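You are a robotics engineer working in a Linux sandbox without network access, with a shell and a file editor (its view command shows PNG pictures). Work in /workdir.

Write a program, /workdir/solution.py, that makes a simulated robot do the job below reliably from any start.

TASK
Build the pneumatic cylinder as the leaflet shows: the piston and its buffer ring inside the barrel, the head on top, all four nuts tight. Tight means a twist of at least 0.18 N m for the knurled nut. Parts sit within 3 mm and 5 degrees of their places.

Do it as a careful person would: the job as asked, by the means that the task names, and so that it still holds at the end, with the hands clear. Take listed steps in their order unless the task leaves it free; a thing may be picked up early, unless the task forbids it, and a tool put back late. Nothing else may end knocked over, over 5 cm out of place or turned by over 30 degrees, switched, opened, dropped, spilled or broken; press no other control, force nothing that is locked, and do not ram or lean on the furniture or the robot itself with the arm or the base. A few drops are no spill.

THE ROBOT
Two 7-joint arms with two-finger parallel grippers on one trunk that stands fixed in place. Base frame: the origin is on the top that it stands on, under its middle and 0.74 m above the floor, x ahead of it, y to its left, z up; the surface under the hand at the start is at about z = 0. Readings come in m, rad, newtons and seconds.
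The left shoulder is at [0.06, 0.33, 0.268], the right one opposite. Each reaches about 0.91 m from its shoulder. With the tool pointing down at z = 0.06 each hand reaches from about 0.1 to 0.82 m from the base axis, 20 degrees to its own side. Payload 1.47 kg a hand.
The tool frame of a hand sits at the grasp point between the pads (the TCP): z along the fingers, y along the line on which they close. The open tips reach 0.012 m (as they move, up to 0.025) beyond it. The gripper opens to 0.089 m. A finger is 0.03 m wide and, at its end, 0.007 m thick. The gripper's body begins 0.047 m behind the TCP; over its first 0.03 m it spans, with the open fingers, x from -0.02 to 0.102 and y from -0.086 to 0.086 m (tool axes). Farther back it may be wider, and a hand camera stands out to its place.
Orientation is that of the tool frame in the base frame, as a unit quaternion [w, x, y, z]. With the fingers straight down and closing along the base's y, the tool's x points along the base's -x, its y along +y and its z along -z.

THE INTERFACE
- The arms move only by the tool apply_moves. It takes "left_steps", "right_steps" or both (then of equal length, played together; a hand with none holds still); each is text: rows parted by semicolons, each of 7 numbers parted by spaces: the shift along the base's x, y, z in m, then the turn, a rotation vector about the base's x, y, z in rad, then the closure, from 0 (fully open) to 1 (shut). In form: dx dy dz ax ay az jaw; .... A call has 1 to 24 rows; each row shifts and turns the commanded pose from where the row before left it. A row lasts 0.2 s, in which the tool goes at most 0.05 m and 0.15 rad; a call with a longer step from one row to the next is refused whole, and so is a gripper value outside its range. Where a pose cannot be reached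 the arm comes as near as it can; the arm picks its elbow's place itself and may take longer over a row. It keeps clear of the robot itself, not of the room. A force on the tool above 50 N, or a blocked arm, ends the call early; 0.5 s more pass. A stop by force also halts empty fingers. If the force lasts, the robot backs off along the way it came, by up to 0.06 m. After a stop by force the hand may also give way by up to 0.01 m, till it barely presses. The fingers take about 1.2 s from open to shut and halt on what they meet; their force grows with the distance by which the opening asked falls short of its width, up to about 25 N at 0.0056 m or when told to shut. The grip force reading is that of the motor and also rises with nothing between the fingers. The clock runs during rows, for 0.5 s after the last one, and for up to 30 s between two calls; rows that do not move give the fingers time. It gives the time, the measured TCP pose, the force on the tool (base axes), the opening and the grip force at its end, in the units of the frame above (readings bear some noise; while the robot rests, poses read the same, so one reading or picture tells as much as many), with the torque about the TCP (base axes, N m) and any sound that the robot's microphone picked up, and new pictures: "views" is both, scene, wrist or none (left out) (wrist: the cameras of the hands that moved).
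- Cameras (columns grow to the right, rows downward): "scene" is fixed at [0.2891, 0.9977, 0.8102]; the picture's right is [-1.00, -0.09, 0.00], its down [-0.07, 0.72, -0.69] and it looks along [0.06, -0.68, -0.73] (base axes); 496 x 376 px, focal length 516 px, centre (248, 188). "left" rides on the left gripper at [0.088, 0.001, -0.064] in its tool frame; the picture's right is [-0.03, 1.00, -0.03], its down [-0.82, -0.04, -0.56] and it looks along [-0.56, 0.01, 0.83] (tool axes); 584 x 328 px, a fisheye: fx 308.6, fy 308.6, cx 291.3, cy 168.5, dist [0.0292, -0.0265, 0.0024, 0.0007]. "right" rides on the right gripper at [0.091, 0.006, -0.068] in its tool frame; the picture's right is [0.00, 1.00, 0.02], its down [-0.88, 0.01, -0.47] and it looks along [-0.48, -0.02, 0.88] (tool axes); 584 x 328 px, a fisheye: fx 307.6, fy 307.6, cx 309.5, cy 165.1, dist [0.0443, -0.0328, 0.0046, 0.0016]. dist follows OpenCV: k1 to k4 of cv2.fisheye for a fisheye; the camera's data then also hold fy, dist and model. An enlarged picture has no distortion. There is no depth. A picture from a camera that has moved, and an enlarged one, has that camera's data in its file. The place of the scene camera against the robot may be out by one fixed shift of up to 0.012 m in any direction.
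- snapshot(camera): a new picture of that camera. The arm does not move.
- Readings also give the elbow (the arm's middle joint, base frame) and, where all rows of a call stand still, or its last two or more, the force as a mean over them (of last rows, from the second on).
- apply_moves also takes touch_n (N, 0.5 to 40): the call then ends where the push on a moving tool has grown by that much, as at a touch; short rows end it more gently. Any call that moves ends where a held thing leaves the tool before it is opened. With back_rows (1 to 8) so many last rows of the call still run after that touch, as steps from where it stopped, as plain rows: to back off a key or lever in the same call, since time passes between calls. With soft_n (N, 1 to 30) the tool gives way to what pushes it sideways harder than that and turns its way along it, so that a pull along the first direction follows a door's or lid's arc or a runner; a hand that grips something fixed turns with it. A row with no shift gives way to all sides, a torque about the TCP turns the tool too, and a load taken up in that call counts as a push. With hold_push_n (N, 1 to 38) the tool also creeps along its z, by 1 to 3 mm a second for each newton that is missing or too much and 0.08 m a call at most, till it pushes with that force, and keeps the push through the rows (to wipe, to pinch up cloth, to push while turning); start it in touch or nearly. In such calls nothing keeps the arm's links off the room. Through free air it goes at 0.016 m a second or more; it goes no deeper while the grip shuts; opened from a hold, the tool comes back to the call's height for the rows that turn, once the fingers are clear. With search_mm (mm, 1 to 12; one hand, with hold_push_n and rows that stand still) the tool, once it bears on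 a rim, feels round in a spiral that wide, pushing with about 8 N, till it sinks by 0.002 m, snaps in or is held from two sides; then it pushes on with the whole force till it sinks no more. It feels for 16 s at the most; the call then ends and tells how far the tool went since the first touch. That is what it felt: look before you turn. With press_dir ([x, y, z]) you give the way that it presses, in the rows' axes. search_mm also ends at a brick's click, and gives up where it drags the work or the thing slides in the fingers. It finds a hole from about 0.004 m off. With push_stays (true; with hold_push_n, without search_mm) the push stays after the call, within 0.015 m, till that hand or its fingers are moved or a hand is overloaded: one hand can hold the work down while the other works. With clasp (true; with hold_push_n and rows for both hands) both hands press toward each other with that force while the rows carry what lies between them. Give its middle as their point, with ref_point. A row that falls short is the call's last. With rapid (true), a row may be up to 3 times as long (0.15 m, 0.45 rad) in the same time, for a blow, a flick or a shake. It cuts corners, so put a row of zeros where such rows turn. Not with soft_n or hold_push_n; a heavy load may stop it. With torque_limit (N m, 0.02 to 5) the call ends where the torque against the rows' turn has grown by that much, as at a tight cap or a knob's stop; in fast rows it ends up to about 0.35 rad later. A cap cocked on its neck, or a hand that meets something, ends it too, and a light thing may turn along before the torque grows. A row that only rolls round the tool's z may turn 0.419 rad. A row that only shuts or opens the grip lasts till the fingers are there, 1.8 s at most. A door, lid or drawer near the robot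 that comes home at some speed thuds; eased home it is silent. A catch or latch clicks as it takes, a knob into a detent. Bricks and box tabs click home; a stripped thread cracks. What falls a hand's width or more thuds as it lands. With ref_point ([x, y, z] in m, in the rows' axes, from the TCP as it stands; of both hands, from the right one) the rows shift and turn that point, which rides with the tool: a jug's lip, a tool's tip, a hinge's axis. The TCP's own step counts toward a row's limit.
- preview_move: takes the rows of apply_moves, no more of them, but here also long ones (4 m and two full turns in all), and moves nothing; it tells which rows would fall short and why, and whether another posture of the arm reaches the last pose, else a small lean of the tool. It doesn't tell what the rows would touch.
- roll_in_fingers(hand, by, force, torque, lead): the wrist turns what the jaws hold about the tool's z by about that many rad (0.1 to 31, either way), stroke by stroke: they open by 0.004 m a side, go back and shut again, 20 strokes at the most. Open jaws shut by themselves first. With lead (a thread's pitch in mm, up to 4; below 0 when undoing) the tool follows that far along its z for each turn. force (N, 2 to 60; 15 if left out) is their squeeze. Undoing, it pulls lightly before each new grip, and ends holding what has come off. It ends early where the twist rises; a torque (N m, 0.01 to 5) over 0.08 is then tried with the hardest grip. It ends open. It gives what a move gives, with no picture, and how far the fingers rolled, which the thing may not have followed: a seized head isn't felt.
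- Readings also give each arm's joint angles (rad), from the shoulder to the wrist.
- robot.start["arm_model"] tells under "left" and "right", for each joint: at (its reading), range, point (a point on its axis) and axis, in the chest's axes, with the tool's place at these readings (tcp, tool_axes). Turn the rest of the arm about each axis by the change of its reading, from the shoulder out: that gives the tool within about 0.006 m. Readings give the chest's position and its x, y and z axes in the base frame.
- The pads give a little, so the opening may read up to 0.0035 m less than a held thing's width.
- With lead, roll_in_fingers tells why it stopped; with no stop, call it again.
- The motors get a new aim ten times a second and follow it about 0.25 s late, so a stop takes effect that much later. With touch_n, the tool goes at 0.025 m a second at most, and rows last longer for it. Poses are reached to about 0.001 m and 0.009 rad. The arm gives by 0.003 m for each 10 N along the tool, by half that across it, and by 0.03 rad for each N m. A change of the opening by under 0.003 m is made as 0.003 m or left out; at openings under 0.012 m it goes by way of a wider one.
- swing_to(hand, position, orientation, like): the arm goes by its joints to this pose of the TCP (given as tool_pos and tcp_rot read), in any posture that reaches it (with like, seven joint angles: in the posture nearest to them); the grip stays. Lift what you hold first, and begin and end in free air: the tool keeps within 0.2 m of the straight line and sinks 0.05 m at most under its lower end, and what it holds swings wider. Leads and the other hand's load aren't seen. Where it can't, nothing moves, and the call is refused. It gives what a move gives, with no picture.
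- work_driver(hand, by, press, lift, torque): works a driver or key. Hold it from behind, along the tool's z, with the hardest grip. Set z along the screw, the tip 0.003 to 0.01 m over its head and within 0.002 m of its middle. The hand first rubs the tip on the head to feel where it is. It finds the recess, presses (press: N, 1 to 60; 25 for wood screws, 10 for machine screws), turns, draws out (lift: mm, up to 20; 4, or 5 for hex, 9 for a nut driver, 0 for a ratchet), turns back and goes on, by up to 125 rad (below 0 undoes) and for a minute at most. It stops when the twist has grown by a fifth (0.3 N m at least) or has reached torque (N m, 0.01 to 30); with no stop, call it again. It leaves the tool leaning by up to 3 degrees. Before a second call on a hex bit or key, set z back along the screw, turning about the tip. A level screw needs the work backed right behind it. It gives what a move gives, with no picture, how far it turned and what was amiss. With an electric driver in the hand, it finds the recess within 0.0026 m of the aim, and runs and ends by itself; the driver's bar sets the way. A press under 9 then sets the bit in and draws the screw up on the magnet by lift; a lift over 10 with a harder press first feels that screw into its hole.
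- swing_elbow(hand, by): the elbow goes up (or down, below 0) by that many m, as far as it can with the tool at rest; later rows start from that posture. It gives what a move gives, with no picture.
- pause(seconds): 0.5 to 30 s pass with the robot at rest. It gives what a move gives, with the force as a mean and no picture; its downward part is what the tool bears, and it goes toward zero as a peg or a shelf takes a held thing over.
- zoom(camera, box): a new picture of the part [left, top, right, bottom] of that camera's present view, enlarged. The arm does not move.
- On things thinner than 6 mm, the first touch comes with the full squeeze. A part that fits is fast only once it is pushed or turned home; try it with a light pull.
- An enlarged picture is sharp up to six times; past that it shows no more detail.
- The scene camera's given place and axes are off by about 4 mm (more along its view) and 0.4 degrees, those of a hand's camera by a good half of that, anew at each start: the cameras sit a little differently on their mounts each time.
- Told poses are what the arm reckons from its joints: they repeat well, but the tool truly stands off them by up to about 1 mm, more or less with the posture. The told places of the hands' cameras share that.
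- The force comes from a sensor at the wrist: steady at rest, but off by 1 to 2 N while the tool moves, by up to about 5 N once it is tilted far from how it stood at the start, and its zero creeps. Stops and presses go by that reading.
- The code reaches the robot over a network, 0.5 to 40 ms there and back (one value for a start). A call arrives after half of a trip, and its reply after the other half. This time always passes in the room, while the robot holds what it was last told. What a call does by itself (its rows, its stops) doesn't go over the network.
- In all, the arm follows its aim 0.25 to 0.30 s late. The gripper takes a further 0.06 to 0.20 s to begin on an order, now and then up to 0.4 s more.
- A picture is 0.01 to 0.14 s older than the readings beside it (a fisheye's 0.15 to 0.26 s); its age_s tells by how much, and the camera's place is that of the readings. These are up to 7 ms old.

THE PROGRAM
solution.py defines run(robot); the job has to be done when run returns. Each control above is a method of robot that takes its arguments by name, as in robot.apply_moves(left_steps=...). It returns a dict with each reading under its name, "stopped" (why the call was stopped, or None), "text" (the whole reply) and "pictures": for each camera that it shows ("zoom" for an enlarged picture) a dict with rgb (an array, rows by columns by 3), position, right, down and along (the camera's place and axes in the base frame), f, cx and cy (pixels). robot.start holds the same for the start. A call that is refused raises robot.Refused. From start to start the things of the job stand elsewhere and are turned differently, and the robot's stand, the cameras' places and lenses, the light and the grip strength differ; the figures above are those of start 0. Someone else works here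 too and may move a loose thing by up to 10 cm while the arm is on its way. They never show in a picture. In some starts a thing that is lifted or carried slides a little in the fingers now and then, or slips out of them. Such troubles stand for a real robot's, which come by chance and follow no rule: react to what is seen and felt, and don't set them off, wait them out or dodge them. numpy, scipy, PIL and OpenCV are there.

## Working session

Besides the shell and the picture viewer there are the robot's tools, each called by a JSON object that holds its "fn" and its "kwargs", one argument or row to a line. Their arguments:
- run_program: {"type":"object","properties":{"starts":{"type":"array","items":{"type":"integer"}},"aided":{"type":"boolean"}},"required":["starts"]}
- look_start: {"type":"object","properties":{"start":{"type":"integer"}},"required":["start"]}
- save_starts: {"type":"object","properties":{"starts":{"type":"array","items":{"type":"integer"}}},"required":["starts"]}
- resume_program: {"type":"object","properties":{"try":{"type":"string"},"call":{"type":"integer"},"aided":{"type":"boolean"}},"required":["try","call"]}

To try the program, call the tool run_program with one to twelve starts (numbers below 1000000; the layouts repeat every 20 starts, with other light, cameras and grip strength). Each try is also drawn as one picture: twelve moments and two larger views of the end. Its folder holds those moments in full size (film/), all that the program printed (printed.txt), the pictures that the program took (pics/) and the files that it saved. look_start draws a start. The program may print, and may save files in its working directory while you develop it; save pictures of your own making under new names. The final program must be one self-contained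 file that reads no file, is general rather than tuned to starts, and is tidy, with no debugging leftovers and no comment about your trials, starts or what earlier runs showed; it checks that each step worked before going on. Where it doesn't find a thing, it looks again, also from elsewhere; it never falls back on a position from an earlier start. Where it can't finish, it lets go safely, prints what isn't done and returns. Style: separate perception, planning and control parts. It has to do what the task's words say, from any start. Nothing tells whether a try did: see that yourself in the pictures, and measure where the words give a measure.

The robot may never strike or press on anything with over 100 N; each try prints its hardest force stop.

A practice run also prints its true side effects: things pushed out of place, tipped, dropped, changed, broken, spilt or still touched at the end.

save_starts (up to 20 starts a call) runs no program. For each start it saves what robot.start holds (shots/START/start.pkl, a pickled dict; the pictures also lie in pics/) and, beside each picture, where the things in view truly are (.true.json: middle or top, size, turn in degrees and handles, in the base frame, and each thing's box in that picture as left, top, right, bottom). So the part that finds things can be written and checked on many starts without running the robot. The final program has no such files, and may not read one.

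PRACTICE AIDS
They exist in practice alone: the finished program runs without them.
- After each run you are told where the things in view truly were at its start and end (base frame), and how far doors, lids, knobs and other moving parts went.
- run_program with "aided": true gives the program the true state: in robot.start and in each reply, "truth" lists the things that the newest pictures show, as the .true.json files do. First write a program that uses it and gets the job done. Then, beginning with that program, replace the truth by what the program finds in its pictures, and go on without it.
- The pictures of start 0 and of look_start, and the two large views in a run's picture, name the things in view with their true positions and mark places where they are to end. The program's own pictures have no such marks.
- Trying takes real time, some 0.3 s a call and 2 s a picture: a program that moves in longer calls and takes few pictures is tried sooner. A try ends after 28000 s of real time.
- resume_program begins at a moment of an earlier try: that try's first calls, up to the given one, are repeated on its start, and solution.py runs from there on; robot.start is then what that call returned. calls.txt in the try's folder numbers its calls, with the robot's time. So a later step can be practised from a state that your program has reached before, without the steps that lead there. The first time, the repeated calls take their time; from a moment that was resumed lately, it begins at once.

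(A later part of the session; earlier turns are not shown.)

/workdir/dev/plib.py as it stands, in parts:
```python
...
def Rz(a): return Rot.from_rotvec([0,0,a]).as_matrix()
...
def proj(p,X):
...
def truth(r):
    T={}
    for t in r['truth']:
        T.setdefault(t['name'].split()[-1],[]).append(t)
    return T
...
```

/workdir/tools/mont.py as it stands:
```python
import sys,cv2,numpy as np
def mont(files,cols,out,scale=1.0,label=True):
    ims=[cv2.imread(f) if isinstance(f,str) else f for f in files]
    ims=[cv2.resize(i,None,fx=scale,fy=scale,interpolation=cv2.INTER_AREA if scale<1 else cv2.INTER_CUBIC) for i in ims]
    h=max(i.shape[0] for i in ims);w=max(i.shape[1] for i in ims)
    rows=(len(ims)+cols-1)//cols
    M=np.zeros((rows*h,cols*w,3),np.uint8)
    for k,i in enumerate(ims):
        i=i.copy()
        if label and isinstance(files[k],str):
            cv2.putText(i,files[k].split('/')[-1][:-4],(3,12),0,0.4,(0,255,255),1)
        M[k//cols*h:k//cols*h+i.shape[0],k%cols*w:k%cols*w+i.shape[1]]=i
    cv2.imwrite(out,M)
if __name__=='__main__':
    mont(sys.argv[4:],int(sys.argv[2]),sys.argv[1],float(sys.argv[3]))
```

{"fn": "run_program", "kwargs": {
  "starts": [101,105,109,116,117,104,108,100,111,112,114,118],
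  "aided": true
}}

```text
start 101: the program ran to its end; ended at 114 s after 101 calls; force stops 0; side effects: none; picture: runs/014_start101/film.png
truly, at the start (base frame, m): cylinder base middle [0.185, 0.092, 0.055], turned -54.0 degrees; cylinder barrel middle [0.478, 0.419, 0.034], turned -155.0 degrees; piston middle [0.265, -0.166, 0.051], turned 65.0 degrees; buffer ring middle [0.545, 0.225, 0.005], turned -96.0 degrees; cylinder head middle [0.361, 0.32, 0.014], turned 161.0 degrees; knurled nut middle [0.332, -0.095, 0.011], turned -128.0 degrees; knurled nut middle [0.287, 0.188, 0.011], turned -39.0 degrees; knurled nut middle [0.422, 0.272, 0.011], turned -21.0 degrees; knurled nut middle [0.305, -0.019, 0.011], turned -163.0 degrees; cylinder leaflet middle [0.569, 0.01, 0.129], turned -139.0 degrees
truly, at the end (base frame, m): cylinder base middle [0.185, 0.092, 0.055], turned -54.0 degrees; cylinder barrel middle [0.478, 0.419, 0.034], turned -155.0 degrees; piston middle [0.265, -0.166, 0.051], turned 65.0 degrees; buffer ring middle [0.545, 0.225, 0.005], turned -96.0 degrees; cylinder head middle [0.361, 0.32, 0.014], turned 161.0 degrees; knurled nut middle [0.332, -0.095, 0.011], turned -128.0 degrees; knurled nut middle [0.287, 0.188, 0.011], turned -39.0 degrees; knurled nut middle [0.422, 0.272, 0.011], turned -21.0 degrees; knurled nut middle [0.305, -0.019, 0.011], turned -163.0 degrees

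start 105: the program ran to its end; ended at 113 s after 101 calls; force stops 0; side effects: none; picture: runs/014_start105/film.png
truly, at the start (base frame, m): cylinder base middle [0.19, 0.15, 0.052], turned 41.0 degrees; cylinder barrel middle [0.329, 0.16, 0.03], turned -110.0 degrees; piston middle [0.202, 0.01, 0.048], turned -5.0 degrees; buffer ring middle [0.327, -0.018, 0.0], turned 180.0 degrees; cylinder head middle [0.342, 0.352, 0.009], turned -168.0 degrees; knurled nut middle [0.273, -0.043, 0.006], turned -146.0 degrees; knurled nut middle [0.284, -0.269, 0.006], turned -95.0 degrees; knurled nut middle [0.459, -0.17, 0.006], turned 159.0 degrees; knurled nut middle [0.432, -0.035, 0.006], turned -61.0 degrees; cylinder leaflet middle [0.591, 0.004, 0.117], turned -90.0 degrees
truly, at the end (base frame, m): cylinder base middle [0.19, 0.15, 0.052], turned 41.0 degrees; cylinder barrel middle [0.329, 0.16, 0.03], turned -110.0 degrees; piston middle [0.202, 0.01, 0.048], turned -5.0 degrees; buffer ring middle [0.327, -0.018, 0.0], turned 180.0 degrees; cylinder head middle [0.342, 0.352, 0.009], turned -168.0 degrees; knurled nut middle [0.273, -0.043, 0.006], turned -146.0 degrees; knurled nut middle [0.284, -0.269, 0.006], turned -95.0 degrees; knurled nut middle [0.459, -0.17, 0.006], turned 159.0 degrees; knurled nut middle [0.432, -0.035, 0.006], turned -61.0 degrees

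start 109: the program ran to its end; ended at 26 s after 23 calls; force stops 0; side effects: none; picture: runs/014_start109/film.png
truly, at the start (base frame, m): cylinder base middle [0.214, 0.039, 0.05], turned 84.0 degrees; cylinder barrel middle [0.275, -0.426, 0.028], turned -6.0 degrees; piston middle [0.188, -0.056, 0.046], turned -153.0 degrees; buffer ring middle [0.318, 0.036, -0.001], turned -157.0 degrees; cylinder head middle [0.271, 0.284, 0.008], turned 40.0 degrees; knurled nut middle [0.322, -0.147, 0.004], turned 167.0 degrees; knurled nut middle [0.228, -0.222, 0.004], turned 141.0 degrees; knurled nut middle [0.262, -0.173, 0.004], turned 4.0 degrees; knurled nut middle [0.289, -0.106, 0.004], turned -2.0 degrees; cylinder leaflet middle [0.513, 0.023, 0.115], turned -87.0 degrees
truly, at the end (base frame, m): cylinder base middle [0.214, 0.039, 0.05], turned 84.0 degrees; cylinder barrel middle [0.275, -0.426, 0.028], turned -6.0 degrees; piston middle [0.188, -0.056, 0.046], turned -153.0 degrees; buffer ring middle [0.318, 0.036, -0.001], turned -157.0 degrees; cylinder head middle [0.271, 0.284, 0.008], turned 40.0 degrees; knurled nut middle [0.322, -0.147, 0.004], turned 167.0 degrees; knurled nut middle [0.228, -0.222, 0.004], turned 141.0 degrees; knurled nut middle [0.262, -0.173, 0.004], turned 4.0 degrees; knurled nut middle [0.289, -0.106, 0.004], turned -2.0 degrees; cylinder leaflet middle [0.513, 0.023, 0.115], turned -87.0 degrees

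start 116: the program ran to its end; ended at 112 s after 101 calls; force stops 0; side effects: none; picture: runs/014_start116/film.png
truly, at the start (base frame, m): cylinder base middle [0.186, 0.143, 0.046], turned 156.0 degrees; cylinder barrel middle [0.34, 0.302, 0.027], turned 73.0 degrees; piston middle [0.323, 0.141, 0.043], turned 112.0 degrees; buffer ring middle [0.414, 0.147, 0.001], turned 38.0 degrees; cylinder head middle [0.329, 0.012, 0.009], turned -155.0 degrees; knurled nut middle [0.19, 0.058, 0.006], turned 155.0 degrees; knurled nut middle [0.446, -0.185, 0.006], turned -130.0 degrees; knurled nut middle [0.425, -0.116, 0.006], turned 43.0 degrees; knurled nut middle [0.223, -0.103, 0.006], turned 14.0 degrees; cylinder leaflet middle [0.582, 0.079, 0.133], turned -96.0 degrees
truly, at the end (base frame, m): cylinder base middle [0.186, 0.143, 0.046], turned 156.0 degrees; cylinder barrel middle [0.34, 0.302, 0.027], turned 73.0 degrees; piston middle [0.323, 0.141, 0.043], turned 112.0 degrees; buffer ring middle [0.414, 0.147, 0.001], turned 38.0 degrees; cylinder head middle [0.329, 0.012, 0.009], turned -155.0 degrees; knurled nut middle [0.19, 0.058, 0.006], turned 155.0 degrees; knurled nut middle [0.446, -0.185, 0.006], turned -130.0 degrees; knurled nut middle [0.425, -0.116, 0.006], turned 43.0 degrees; knurled nut middle [0.223, -0.103, 0.006], turned 14.0 degrees

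start 117: the program crashed; ended at 93 s after 86 calls; force stops 0; side effects: none; picture: runs/014_start117/film.png
truly, at the start (base frame, m): cylinder base middle [0.16, 0.15, 0.055], turned -92.0 degrees; cylinder barrel middle [0.206, 0.002, 0.033], turned 127.0 degrees; piston middle [0.255, -0.254, 0.051], turned 163.0 degrees; buffer ring middle [0.427, 0.282, 0.003], turned 44.0 degrees; cylinder head middle [0.265, 0.378, 0.012], turned -91.0 degrees; knurled nut middle [0.328, 0.05, 0.009], turned 95.0 degrees; knurled nut middle [0.18, -0.285, 0.009], turned 98.0 degrees; knurled nut middle [0.203, -0.371, 0.009], turned -167.0 degrees; knurled nut middle [0.131, -0.102, 0.009], turned -31.0 degrees; cylinder leaflet middle [0.494, -0.003, 0.118], turned -93.0 degrees
truly, at the end (base frame, m): cylinder base middle [0.16, 0.15, 0.055], turned -92.0 degrees; cylinder barrel middle [0.206, 0.002, 0.033], turned 127.0 degrees; piston middle [0.255, -0.254, 0.051], turned 163.0 degrees; buffer ring middle [0.427, 0.282, 0.003], turned 44.0 degrees; cylinder head middle [0.265, 0.378, 0.012], turned -91.0 degrees; knurled nut middle [0.328, 0.05, 0.009], turned 95.0 degrees; knurled nut middle [0.18, -0.285, 0.009], turned 98.0 degrees; knurled nut middle [0.203, -0.371, 0.009], turned -167.0 degrees; knurled nut middle [0.131, -0.102, 0.009], turned -31.0 degrees; cylinder leaflet middle [0.494, -0.003, 0.118], turned -93.0 degrees
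Traceback (most recent call last):
  File "solution.py", line 90, in run
    A.go(np.array([*B[:2],.06])-R[:,2]*(z-.06),R,rstep=.4 if np.allclose(R[:,2],A.R[:,2],atol=1e-9) else .14);A.upd(robot.pause(seconds=0.5))
    ~~~~^^^^^^^^^^^^^^^^^^^^^^^^^^^^^^^^^^^^^^^^^^^^^^^^^^^^^^^^^^^^^^^^^^^^^^^^^^^^^^^^^^^^^^^^^^^^^^^^^^^^^
  File "solution.py", line 38, in go
    r=s.rows([row]*min(n,24),**kw);n-=24
  File "solution.py", line 31, in rows
    return s.upd(s.r.apply_moves(**{s.h+'_steps':txt},**kw))
                 ~~~~~~~~~~~~~~~^^^^^^^^^^^^^^^^^^^^^^^^^^^
Refused: row 1 steps farther than a row can; nothing moved

start 104: the program ran to its end; ended at 60 s after 63 calls; force stops 0; side effects: none; picture: runs/014_start104/film.png
truly, at the start (base frame, m): cylinder base middle [0.134, -0.197, 0.046], turned -38.0 degrees; cylinder barrel middle [0.458, -0.365, 0.025], turned -141.0 degrees; piston middle [0.106, 0.112, 0.042], turned 29.0 degrees; buffer ring middle [0.321, 0.118, -0.002], turned -71.0 degrees; cylinder head middle [0.382, 0.208, 0.006], turned -58.0 degrees; knurled nut middle [0.347, -0.067, 0.003], turned 152.0 degrees; knurled nut middle [0.296, -0.321, 0.003], turned 5.0 degrees; knurled nut middle [0.308, -0.166, 0.003], turned -123.0 degrees; knurled nut middle [0.319, -0.236, 0.003], turned 50.0 degrees; cylinder leaflet middle [0.544, -0.058, 0.117], turned -94.0 degrees
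truly, at the end (base frame, m): cylinder base middle [0.134, -0.197, 0.046], turned -38.0 degrees; cylinder barrel middle [0.458, -0.365, 0.025], turned -141.0 degrees; piston middle [0.106, 0.112, 0.042], turned 29.0 degrees; buffer ring middle [0.321, 0.118, -0.002], turned -71.0 degrees; cylinder head middle [0.382, 0.208, 0.006], turned -58.0 degrees; knurled nut middle [0.347, -0.067, 0.003], turned 152.0 degrees; knurled nut middle [0.296, -0.321, 0.003], turned 5.0 degrees; knurled nut middle [0.308, -0.166, 0.003], turned -123.0 degrees; knurled nut middle [0.319, -0.236, 0.003], turned 50.0 degrees

start 108: the program ran to its end; ended at 58 s after 63 calls; force stops 0; side effects: none; picture: runs/014_start108/film.png
truly, at the start (base frame, m): cylinder base middle [0.163, -0.179, 0.047], turned 38.0 degrees; cylinder barrel middle [0.19, -0.061, 0.027], turned 13.0 degrees; piston middle [0.304, -0.267, 0.043], turned 177.0 degrees; buffer ring middle [0.268, 0.044, 0.0], turned 104.0 degrees; cylinder head middle [0.292, 0.182, 0.008], turned 146.0 degrees; knurled nut middle [0.269, -0.351, 0.005], turned 175.0 degrees; knurled nut middle [0.22, -0.354, 0.005], turned -63.0 degrees; knurled nut middle [0.43, -0.177, 0.005], turned -53.0 degrees; knurled nut middle [0.397, -0.473, 0.005], turned 157.0 degrees; cylinder leaflet middle [0.571, -0.106, 0.119], turned -92.0 degrees
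truly, at the end (base frame, m): cylinder base middle [0.163, -0.179, 0.047], turned 38.0 degrees; cylinder barrel middle [0.19, -0.061, 0.027], turned 13.0 degrees; piston middle [0.304, -0.267, 0.043], turned 177.0 degrees; buffer ring middle [0.268, 0.044, 0.0], turned 104.0 degrees; cylinder head middle [0.292, 0.182, 0.008], turned 146.0 degrees; knurled nut middle [0.269, -0.351, 0.005], turned 175.0 degrees; knurled nut middle [0.22, -0.354, 0.005], turned -63.0 degrees; knurled nut middle [0.43, -0.177, 0.005], turned -53.0 degrees; knurled nut middle [0.397, -0.473, 0.005], turned 157.0 degrees

start 100: the program ran to its end; ended at 24 s after 23 calls; force stops 0; side effects: none; picture: runs/014_start100/film.png
truly, at the start (base frame, m): cylinder base middle [0.409, 0.527, 0.052], turned 110.0 degrees; cylinder barrel middle [0.58, 0.563, 0.033], turned -157.0 degrees; piston middle [0.32, 0.137, 0.049], turned -151.0 degrees; buffer ring middle [0.331, 0.249, 0.006], turned 23.0 degrees; cylinder head middle [0.498, 0.405, 0.015], turned -58.0 degrees; knurled nut middle [0.32, 0.334, 0.012], turned -43.0 degrees; knurled nut middle [0.262, 0.362, 0.012], turned 73.0 degrees; knurled nut middle [0.167, 0.083, 0.012], turned -68.0 degrees; knurled nut middle [0.125, -0.062, 0.012], turned -69.0 degrees; cylinder leaflet middle [0.562, 0.077, 0.137], turned -136.0 degrees
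truly, at the end (base frame, m): cylinder base middle [0.409, 0.527, 0.052], turned 110.0 degrees; cylinder barrel middle [0.58, 0.563, 0.033], turned -157.0 degrees; piston middle [0.32, 0.137, 0.049], turned -151.0 degrees; buffer ring middle [0.331, 0.249, 0.006], turned 23.0 degrees; cylinder head middle [0.498, 0.405, 0.015], turned -58.0 degrees; knurled nut middle [0.32, 0.334, 0.012], turned -43.0 degrees; knurled nut middle [0.262, 0.362, 0.012], turned 73.0 degrees; knurled nut middle [0.167, 0.083, 0.012], turned -68.0 degrees; knurled nut middle [0.125, -0.062, 0.012], turned -69.0 degrees; cylinder leaflet middle [0.562, 0.077, 0.137], turned -136.0 degrees

start 111: the program ran to its end; ended at 25 s after 23 calls; force stops 0; side effects: none; picture: runs/014_start111/film.png
truly, at the start (base frame, m): cylinder base middle [0.343, 0.133, 0.055], turned -140.0 degrees; cylinder barrel middle [0.404, 0.606, 0.034], turned -165.0 degrees; piston middle [0.057, 0.138, 0.052], turned -36.0 degrees; buffer ring middle [0.504, 0.299, 0.006], turned -139.0 degrees; cylinder head middle [0.252, 0.401, 0.014], turned -170.0 degrees; knurled nut middle [0.195, 0.277, 0.011], turned -145.0 degrees; knurled nut middle [0.273, 0.158, 0.011], turned 66.0 degrees; knurled nut middle [0.174, 0.016, 0.011], turned -164.0 degrees; knurled nut middle [0.261, 0.238, 0.011], turned 34.0 degrees; cylinder leaflet middle [0.623, 0.105, 0.124], turned -127.0 degrees
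truly, at the end (base frame, m): cylinder base middle [0.343, 0.133, 0.055], turned -140.0 degrees; cylinder barrel middle [0.404, 0.606, 0.034], turned -165.0 degrees; piston middle [0.057, 0.138, 0.052], turned -36.0 degrees; buffer ring middle [0.504, 0.299, 0.006], turned -139.0 degrees; cylinder head middle [0.252, 0.401, 0.014], turned -170.0 degrees; knurled nut middle [0.195, 0.277, 0.011], turned -145.0 degrees; knurled nut middle [0.273, 0.158, 0.011], turned 66.0 degrees; knurled nut middle [0.174, 0.016, 0.011], turned -164.0 degrees; knurled nut middle [0.261, 0.238, 0.011], turned 34.0 degrees

start 112: the program ran to its end; ended at 25 s after 23 calls; force stops 0; side effects: none; picture: runs/014_start112/film.png
truly, at the start (base frame, m): cylinder base middle [0.363, 0.22, 0.054], turned -66.0 degrees; cylinder barrel middle [0.475, 0.385, 0.033], turned 67.0 degrees; piston middle [0.207, 0.129, 0.05], turned -48.0 degrees; buffer ring middle [0.338, 0.082, 0.004], turned -44.0 degrees; cylinder head middle [0.578, 0.353, 0.013], turned -124.0 degrees; knurled nut middle [0.322, 0.329, 0.01], turned -138.0 degrees; knurled nut middle [0.237, 0.261, 0.01], turned -168.0 degrees; knurled nut middle [0.232, -0.216, 0.01], turned -105.0 degrees; knurled nut middle [0.256, -0.001, 0.01], turned 108.0 degrees; cylinder leaflet middle [0.469, -0.016, 0.125], turned -135.0 degrees
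truly, at the end (base frame, m): cylinder base middle [0.363, 0.22, 0.054], turned -66.0 degrees; cylinder barrel middle [0.475, 0.385, 0.033], turned 67.0 degrees; piston middle [0.207, 0.129, 0.05], turned -48.0 degrees; buffer ring middle [0.338, 0.082, 0.004], turned -44.0 degrees; cylinder head middle [0.578, 0.353, 0.013], turned -124.0 degrees; knurled nut middle [0.322, 0.329, 0.01], turned -138.0 degrees; knurled nut middle [0.237, 0.261, 0.01], turned -168.0 degrees; knurled nut middle [0.232, -0.216, 0.01], turned -105.0 degrees; knurled nut middle [0.256, -0.001, 0.01], turned 108.0 degrees; cylinder leaflet middle [0.469, -0.016, 0.125], turned -135.0 degrees

start 114: the program ran to its end; ended at 24 s after 23 calls; force stops 0; side effects: none; picture: runs/014_start114/film.png
truly, at the start (base frame, m): cylinder base middle [0.369, 0.172, 0.057], turned 151.0 degrees; cylinder barrel middle [0.106, 0.032, 0.035], turned 67.0 degrees; piston middle [0.264, 0.253, 0.053], turned 167.0 degrees; buffer ring middle [0.369, 0.332, 0.007], turned -59.0 degrees; cylinder head middle [0.55, 0.176, 0.016], turned -19.0 degrees; knurled nut middle [0.337, 0.25, 0.012], turned 39.0 degrees; knurled nut middle [0.175, 0.063, 0.012], turned 168.0 degrees; knurled nut middle [0.208, -0.066, 0.012], turned -56.0 degrees; knurled nut middle [0.443, 0.037, 0.012], turned -95.0 degrees; cylinder leaflet middle [0.535, -0.047, 0.127], turned -143.0 degrees
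truly, at the end (base frame, m): cylinder base middle [0.369, 0.172, 0.057], turned 151.0 degrees; cylinder barrel middle [0.106, 0.032, 0.035], turned 67.0 degrees; piston middle [0.264, 0.253, 0.053], turned 167.0 degrees; buffer ring middle [0.369, 0.332, 0.007], turned -59.0 degrees; cylinder head middle [0.55, 0.176, 0.016], turned -19.0 degrees; knurled nut middle [0.337, 0.25, 0.012], turned 39.0 degrees; knurled nut middle [0.175, 0.063, 0.012], turned 168.0 degrees; knurled nut middle [0.208, -0.066, 0.012], turned -56.0 degrees; knurled nut middle [0.443, 0.037, 0.012], turned -95.0 degrees; cylinder leaflet middle [0.535, -0.047, 0.127], turned -143.0 degrees

start 118: the program ran to its end; ended at 23 s after 23 calls; force stops 0; side effects: none; picture: runs/014_start118/film.png
truly, at the start (base frame, m): cylinder base middle [0.299, 0.281, 0.057], turned -130.0 degrees; cylinder barrel middle [0.392, 0.474, 0.036], turned 159.0 degrees; piston middle [0.184, 0.239, 0.053], turned -4.0 degrees; buffer ring middle [0.251, 0.415, 0.007], turned 83.0 degrees; cylinder head middle [0.475, 0.311, 0.016], turned -32.0 degrees; knurled nut middle [0.373, 0.169, 0.013], turned -100.0 degrees; knurled nut middle [0.046, 0.215, 0.013], turned -82.0 degrees; knurled nut middle [0.287, 0.123, 0.013], turned 138.0 degrees; knurled nut middle [0.25, 0.197, 0.013], turned -117.0 degrees; cylinder leaflet middle [0.53, 0.105, 0.141], turned -128.0 degrees
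truly, at the end (base frame, m): cylinder base middle [0.299, 0.281, 0.057], turned -130.0 degrees; cylinder barrel middle [0.392, 0.474, 0.036], turned 159.0 degrees; piston middle [0.184, 0.239, 0.053], turned -4.0 degrees; buffer ring middle [0.251, 0.415, 0.007], turned 83.0 degrees; cylinder head middle [0.475, 0.311, 0.016], turned -32.0 degrees; knurled nut middle [0.373, 0.169, 0.013], turned -100.0 degrees; knurled nut middle [0.046, 0.215, 0.013], turned -82.0 degrees; knurled nut middle [0.287, 0.123, 0.013], turned 138.0 degrees; knurled nut middle [0.25, 0.197, 0.013], turned -117.0 degrees; cylinder leaflet middle [0.53, 0.105, 0.141], turned -128.0 degrees
```

```bash
cd /workdir; grep -v "^left_\|^right_\|^chest\|joints allow" runs/014_start101/log.txt; grep "joint angles" runs/014_start101/log.txt; grep -v "^left_\|^right_\|^chest\|joints allow" runs/014_start117/log.txt | tail -18
```

```text
left [-0.778 -0.654  0.01   2.155  0.255  1.389 -0.775] [-0.0371, 0.234, 0.532] None False
right [ 0.293 -0.902 -0.567  2.155 -0.379  1.431 -0.185] [-0.126, -0.4161, 0.4841] None False
left [-0.661 -0.946  0.592  2.231  0.572  1.257 -0.202] [-0.0899, 0.177, 0.475] None False
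right [ 0.374 -0.684  0.017  2.26  -0.194  1.108  0.44 ] [-0.0749, -0.3819, 0.528] None False
left [-0.567 -0.977  0.6    2.044  0.522  1.778 -0.003] [-0.1088, 0.188, 0.468] None False
right [ 0.471 -0.658  0.154  2.086  0.003  1.58   0.599] [-0.0669, -0.385, 0.532] None False
left 0 [ 0.021 -1.031  0.648  2.409  0.548  1.651 -0.648] False
left 1 [ 0.611 -0.778  0.33   2.442  0.232  1.459 -2.363] False
left 2 [ 0.651 -0.73   0.422  2.782  0.318  1.059 -2.368] False
left 3 [ 0.201 -0.96   0.81   2.747  0.674  1.25  -0.595] False
left 4 [-0.148 -1.342  0.993  2.693  0.955  1.593  1.241] False
left 5 [-0.241 -1.22   0.71   2.381  0.686  1.815  1.257] False
left 6 [ 0.644 -1.534  0.436  3.094  0.583  1.251 -0.447] False
left 7 [ 0.183 -0.387  0.829  2.367  0.243  1.358 -0.244] False
left 8 [ 0.335 -0.871  0.501  2.429  0.372  1.524 -0.435] False
swing 2.5 t: 71.9
right 0 [ 1.009 -0.141  0.257  1.984  0.038  1.29  -0.03 ] False
right 1 [ 0.949 -0.141  0.307  1.981  0.049  1.293  2.056] False
right 2 [ 0.939 -0.024  0.342  2.243  0.012  0.925  2.087] False
right 3 [ 0.939 -0.03   0.342  2.25   0.014  0.916 -0.007] False
right 4 [ 0.941 -0.026  0.339  2.246  0.014  0.922 -2.107] False
right 5 [ 0.929 -0.147  0.335  1.986  0.042  1.29  -2.14 ] False
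right 6 [ 0.766 -0.494  0.538  2.681  0.442  0.579 -0.323] False
right 7 [ 0.688  0.389  0.702  1.703 -0.215  1.443  0.171] False
right 8 [ 0.527 -0.175  0.695  1.977  0.12   1.302 -0.099] False
swing 2.799999999999997 t: 114.3
left_joint angles: [0.082, -0.667, -0.424, 2.056, -0.258, 1.707, -0.295]
right_joint angles: [0.382, -0.773, -0.565, 2.042, -0.393, 1.777, -0.129]
left_joint angles: [0.08, -0.667, -0.424, 2.056, -0.258, 1.707, -0.295]
right_joint angles: [0.084, -0.668, -0.424, 2.056, -0.26, 1.705, -0.291]
left [ 0.85  -0.724 -0.278  2.244 -0.496  1.204  0.693] [-0.033, 0.4568, 0.5213] None False
right [ 0.812 -0.642 -0.045  2.084 -0.138  1.592  0.761] [-0.0301, -0.428, 0.5338] None False
left [ 0.944 -0.654 -0.131  2.082 -0.19   1.607  0.815] [-0.0151, 0.445, 0.532] None False
left 0 [ 1.407 -1.    -0.195  2.557 -0.171  1.578  0.237] False
left 1 [ 2.098 -1.243 -0.511  2.52  -0.494  1.792 -1.365] False
left 2 [ 1.99  -1.361 -0.768  2.878 -0.749  1.555 -1.358] False
left 3 [ 1.508 -1.063 -0.415  2.927 -0.38   1.267  0.354] False
left 4 [ 1.009 -0.997  0.056  2.946  0.047  1.19   2.054] False
left 5 [ 1.009 -0.983  0.035  2.569  0.026  1.555  2.061] False
left 6 [ 1.009 -1.916  0.061  3.154  0.068  1.562  0.019] False
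left 7 [ 0.96  -0.482  0.096  2.562  0.037  1.361 -0.044] False
left 8 [ 0.984 -0.976  0.044  2.562  0.04   1.557 -0.051] False
swing 1.7999999999999972 t: 73.6
right 0 [ 1.504  0.035 -0.14   1.792  0.005  1.314 -0.005] False
right 1 [ 1.461  0.04  -0.099  1.787  0.003  1.316  2.098] False
right 2 [ 1.571  0.131 -0.213  2.059  0.033  0.951  2.077] False
right 3 [ 1.382  0.131 -0.017  2.058  0.003  0.953 -0.005] False
right 4 [ 1.332  0.129  0.037  2.056 -0.005  0.956 -0.6  ] False
```

```bash
cd /workdir && cat > /tmp/a.py <<'E'
import sys;sys.path.insert(0,'/workdir/dev')
from meas import *
ims=[]
for s in(101,105,116):
    P=pickle.load(open(f'runs/014_start{s}/pics.pkl','rb'))
    for k in('leftfingers0','rightfingers0'):
        ims.append((255*(P[k]['rgb'][...,::-1]/255.)**.6).astype(np.uint8));print(P[k]['rgb'].shape,P[k]['f'],P[k]['gap'],P[k]['tR'].T@(P[k]['position']-P[k]['tp']))
mont(ims,2,'/tmp/m.png',1.4)
E
python3 /tmp/a.py
```

```text
(584, 584, 3) 428.4 0.0888 [ 0.09270787  0.00336317 -0.06596514]
(584, 584, 3) 425.3 0.0888 [ 0.0909206  -0.00413347 -0.06627495]
(584, 584, 3) 417.5 0.0888 [ 0.08765083  0.00063927 -0.06662187]
(584, 584, 3) 428.3 0.0888 [ 8.92686739e-02 -8.32402145e-05 -6.99488165e-02]
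(584, 584, 3) 427.2 0.0887 [ 0.0896224  -0.00487028 -0.06810665]
(584, 584, 3) 415.5 0.0887 [ 0.0908585  -0.0034876  -0.06522094]
```

View /tmp/m.png

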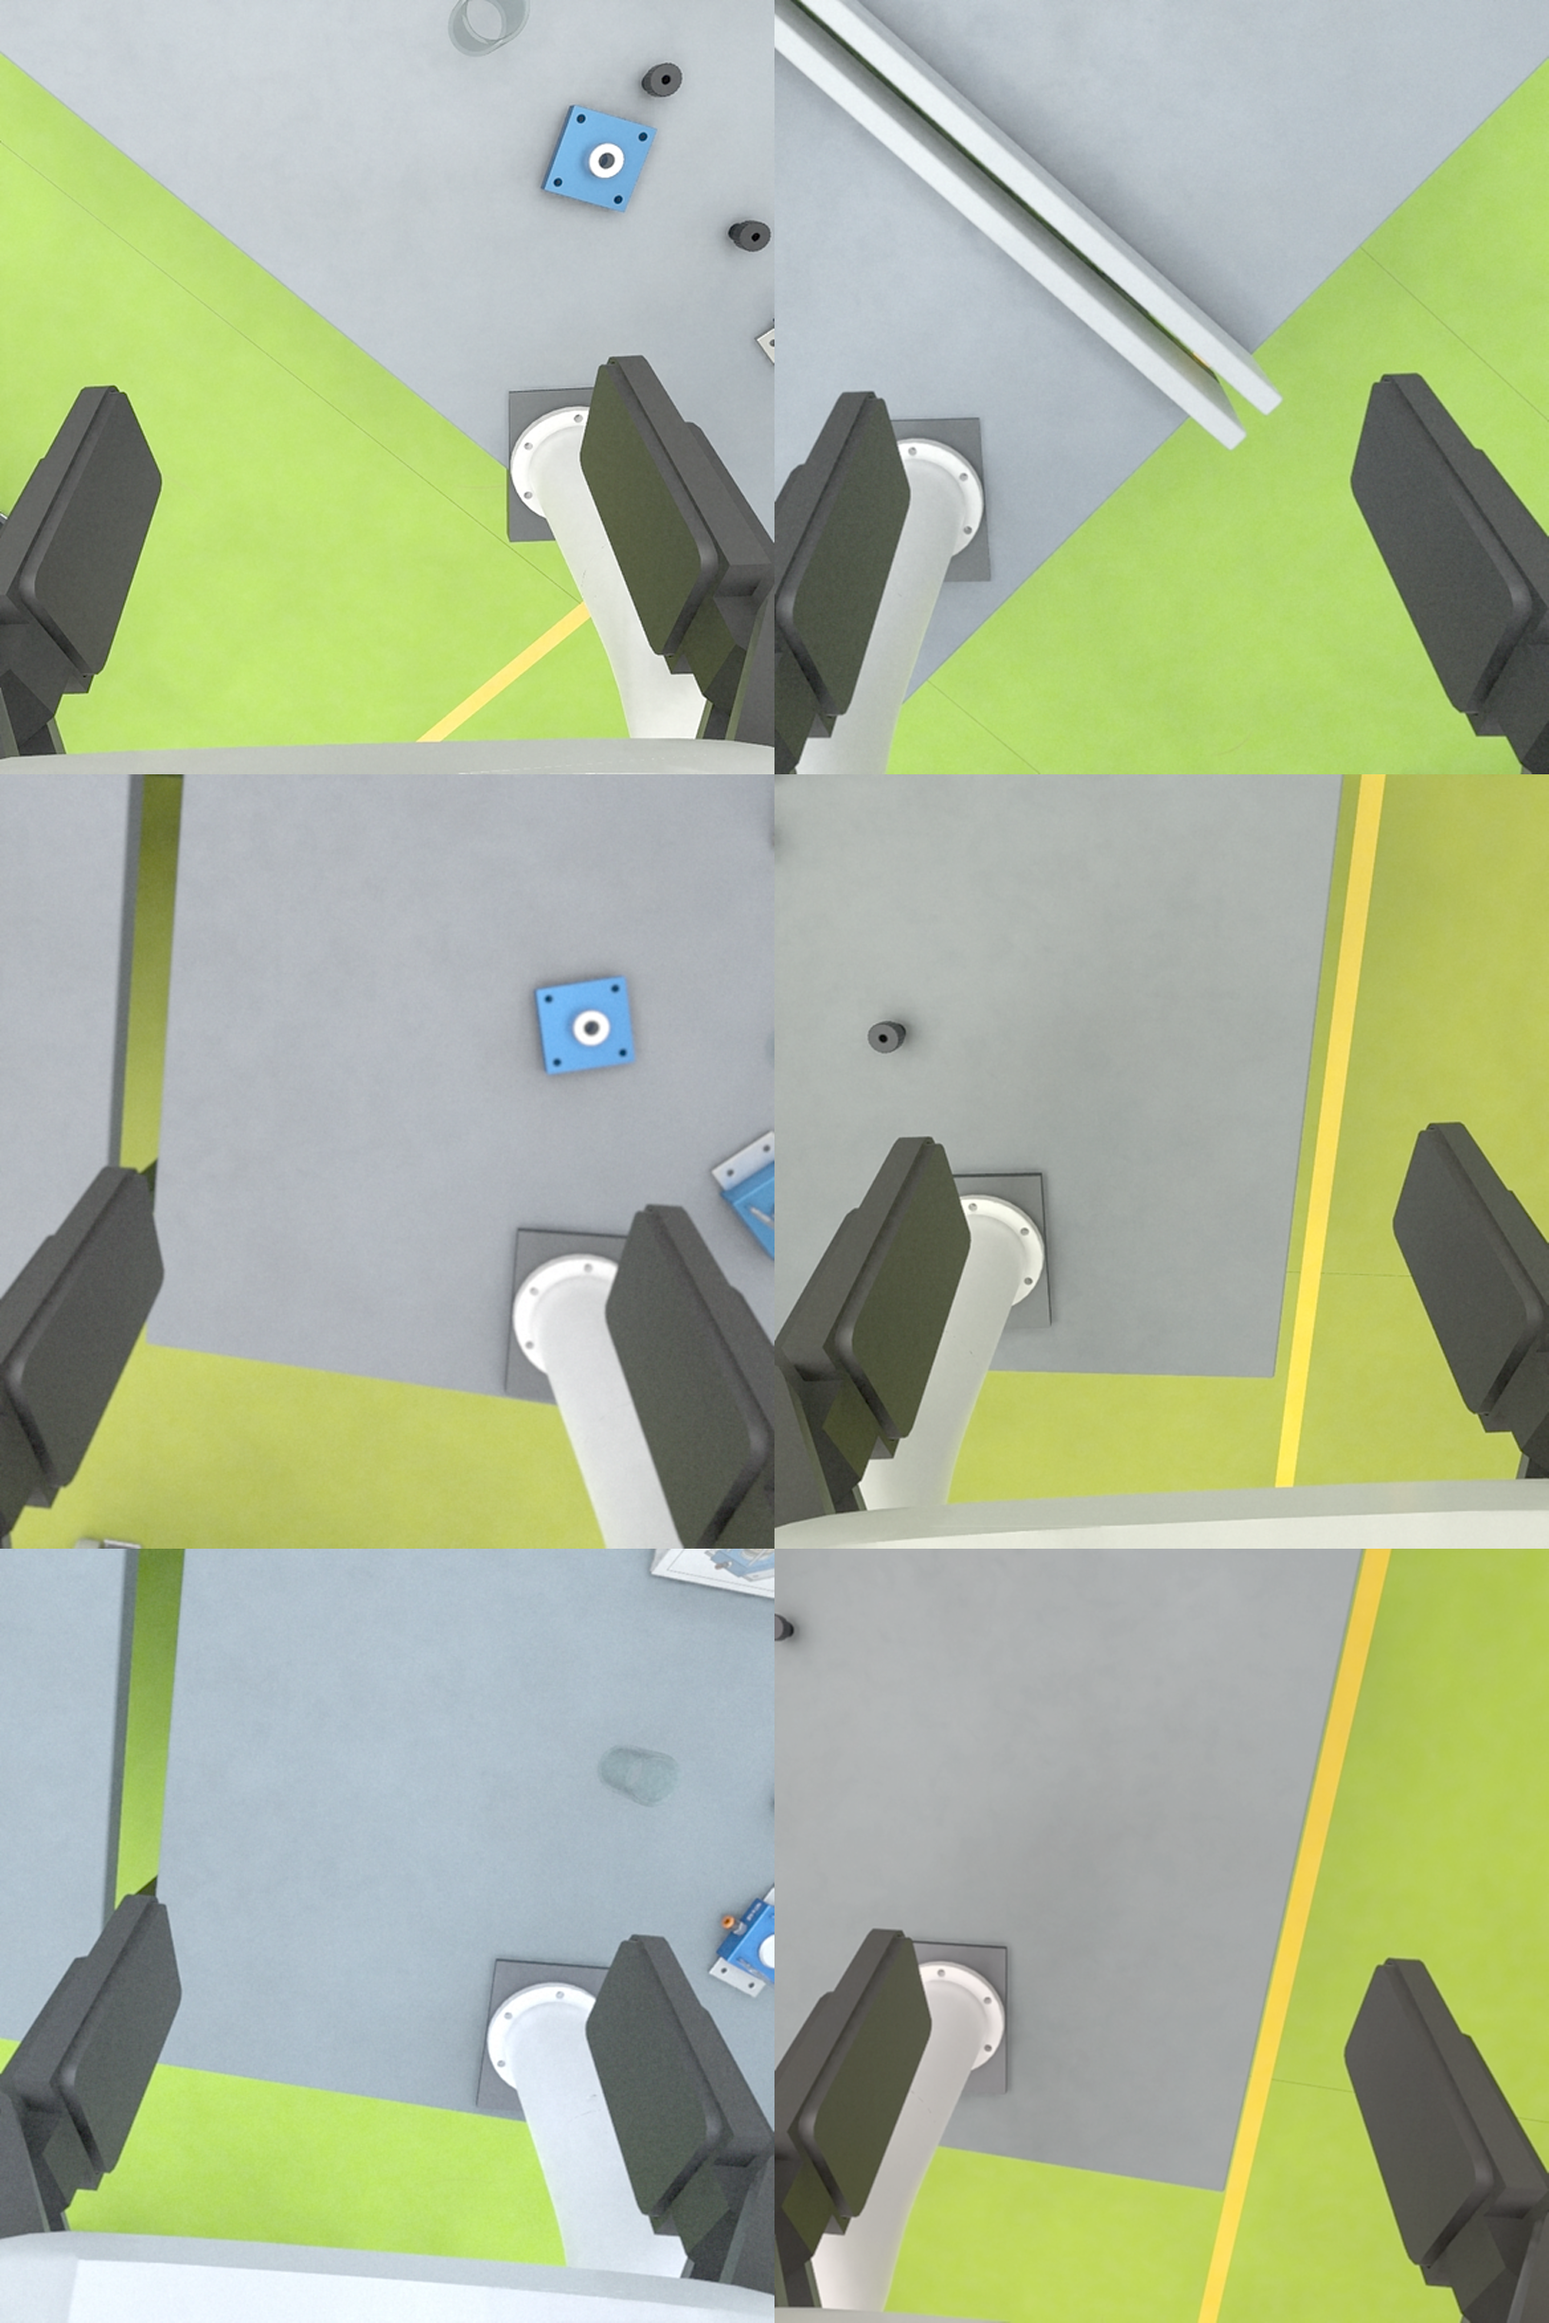

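```bash
cd /workdir && cat > /tmp/a.py <<'E'
import sys;sys.path.insert(0,'/workdir/dev')
from meas import *
ims=[]
for s,k in((105,'left0'),(105,'right1'),(112,'right1'),(112,'right0'),(116,'right1'),(118,'right2')):
    P=pickle.load(open(f'runs/014_start{s}/pics.pkl','rb'));t=truth(P)['leaflet'][0];p=P[k]
    print(s,t['size'],np.array(t['size'])/t['size'][0])
    im=cv2.resize(np.ascontiguousarray(p['rgb'][...,::-1]),None,fx=1.5,fy=1.5,interpolation=cv2.INTER_CUBIC)
    R=Rz(np.radians(t['yaw']));h=np.array(t['size'])/2
    def ln(a,b,c):
        X=(np.linspace(a,b,30)*h)@R.T+t['centre']
        for u,v in proj(p,X)*1.5: cv2.circle(im,(int(u),int(v)),1,c,-1)
    for z,c in((-1,(0,255,0)),(1,(0,0,255))):
        ln((-1,-1,z),(1,-1,z),c);ln((-1,1,z),(1,1,z),(255,0,0));ln((-1,-1,z),(-1,1,z),c);ln((1,-1,z),(1,1,z),c)
    ln((-1,0,1),(1,0,1),(0,255,255))
    ims.append(im)
mont(ims,2,'/tmp/m.png')
E
python3 /tmp/a.py
```

```text
105 [0.393, 0.18, 0.248] [1.         0.45801527 0.63104326]
105 [0.393, 0.18, 0.248] [1.         0.45801527 0.63104326]
112 [0.406, 0.186, 0.256] [1.         0.45812808 0.63054187]
112 [0.406, 0.186, 0.256] [1.         0.45812808 0.63054187]
116 [0.439, 0.201, 0.277] [1.         0.45785877 0.6309795 ]
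118 [0.446, 0.205, 0.282] [1.         0.45964126 0.632287  ]
```

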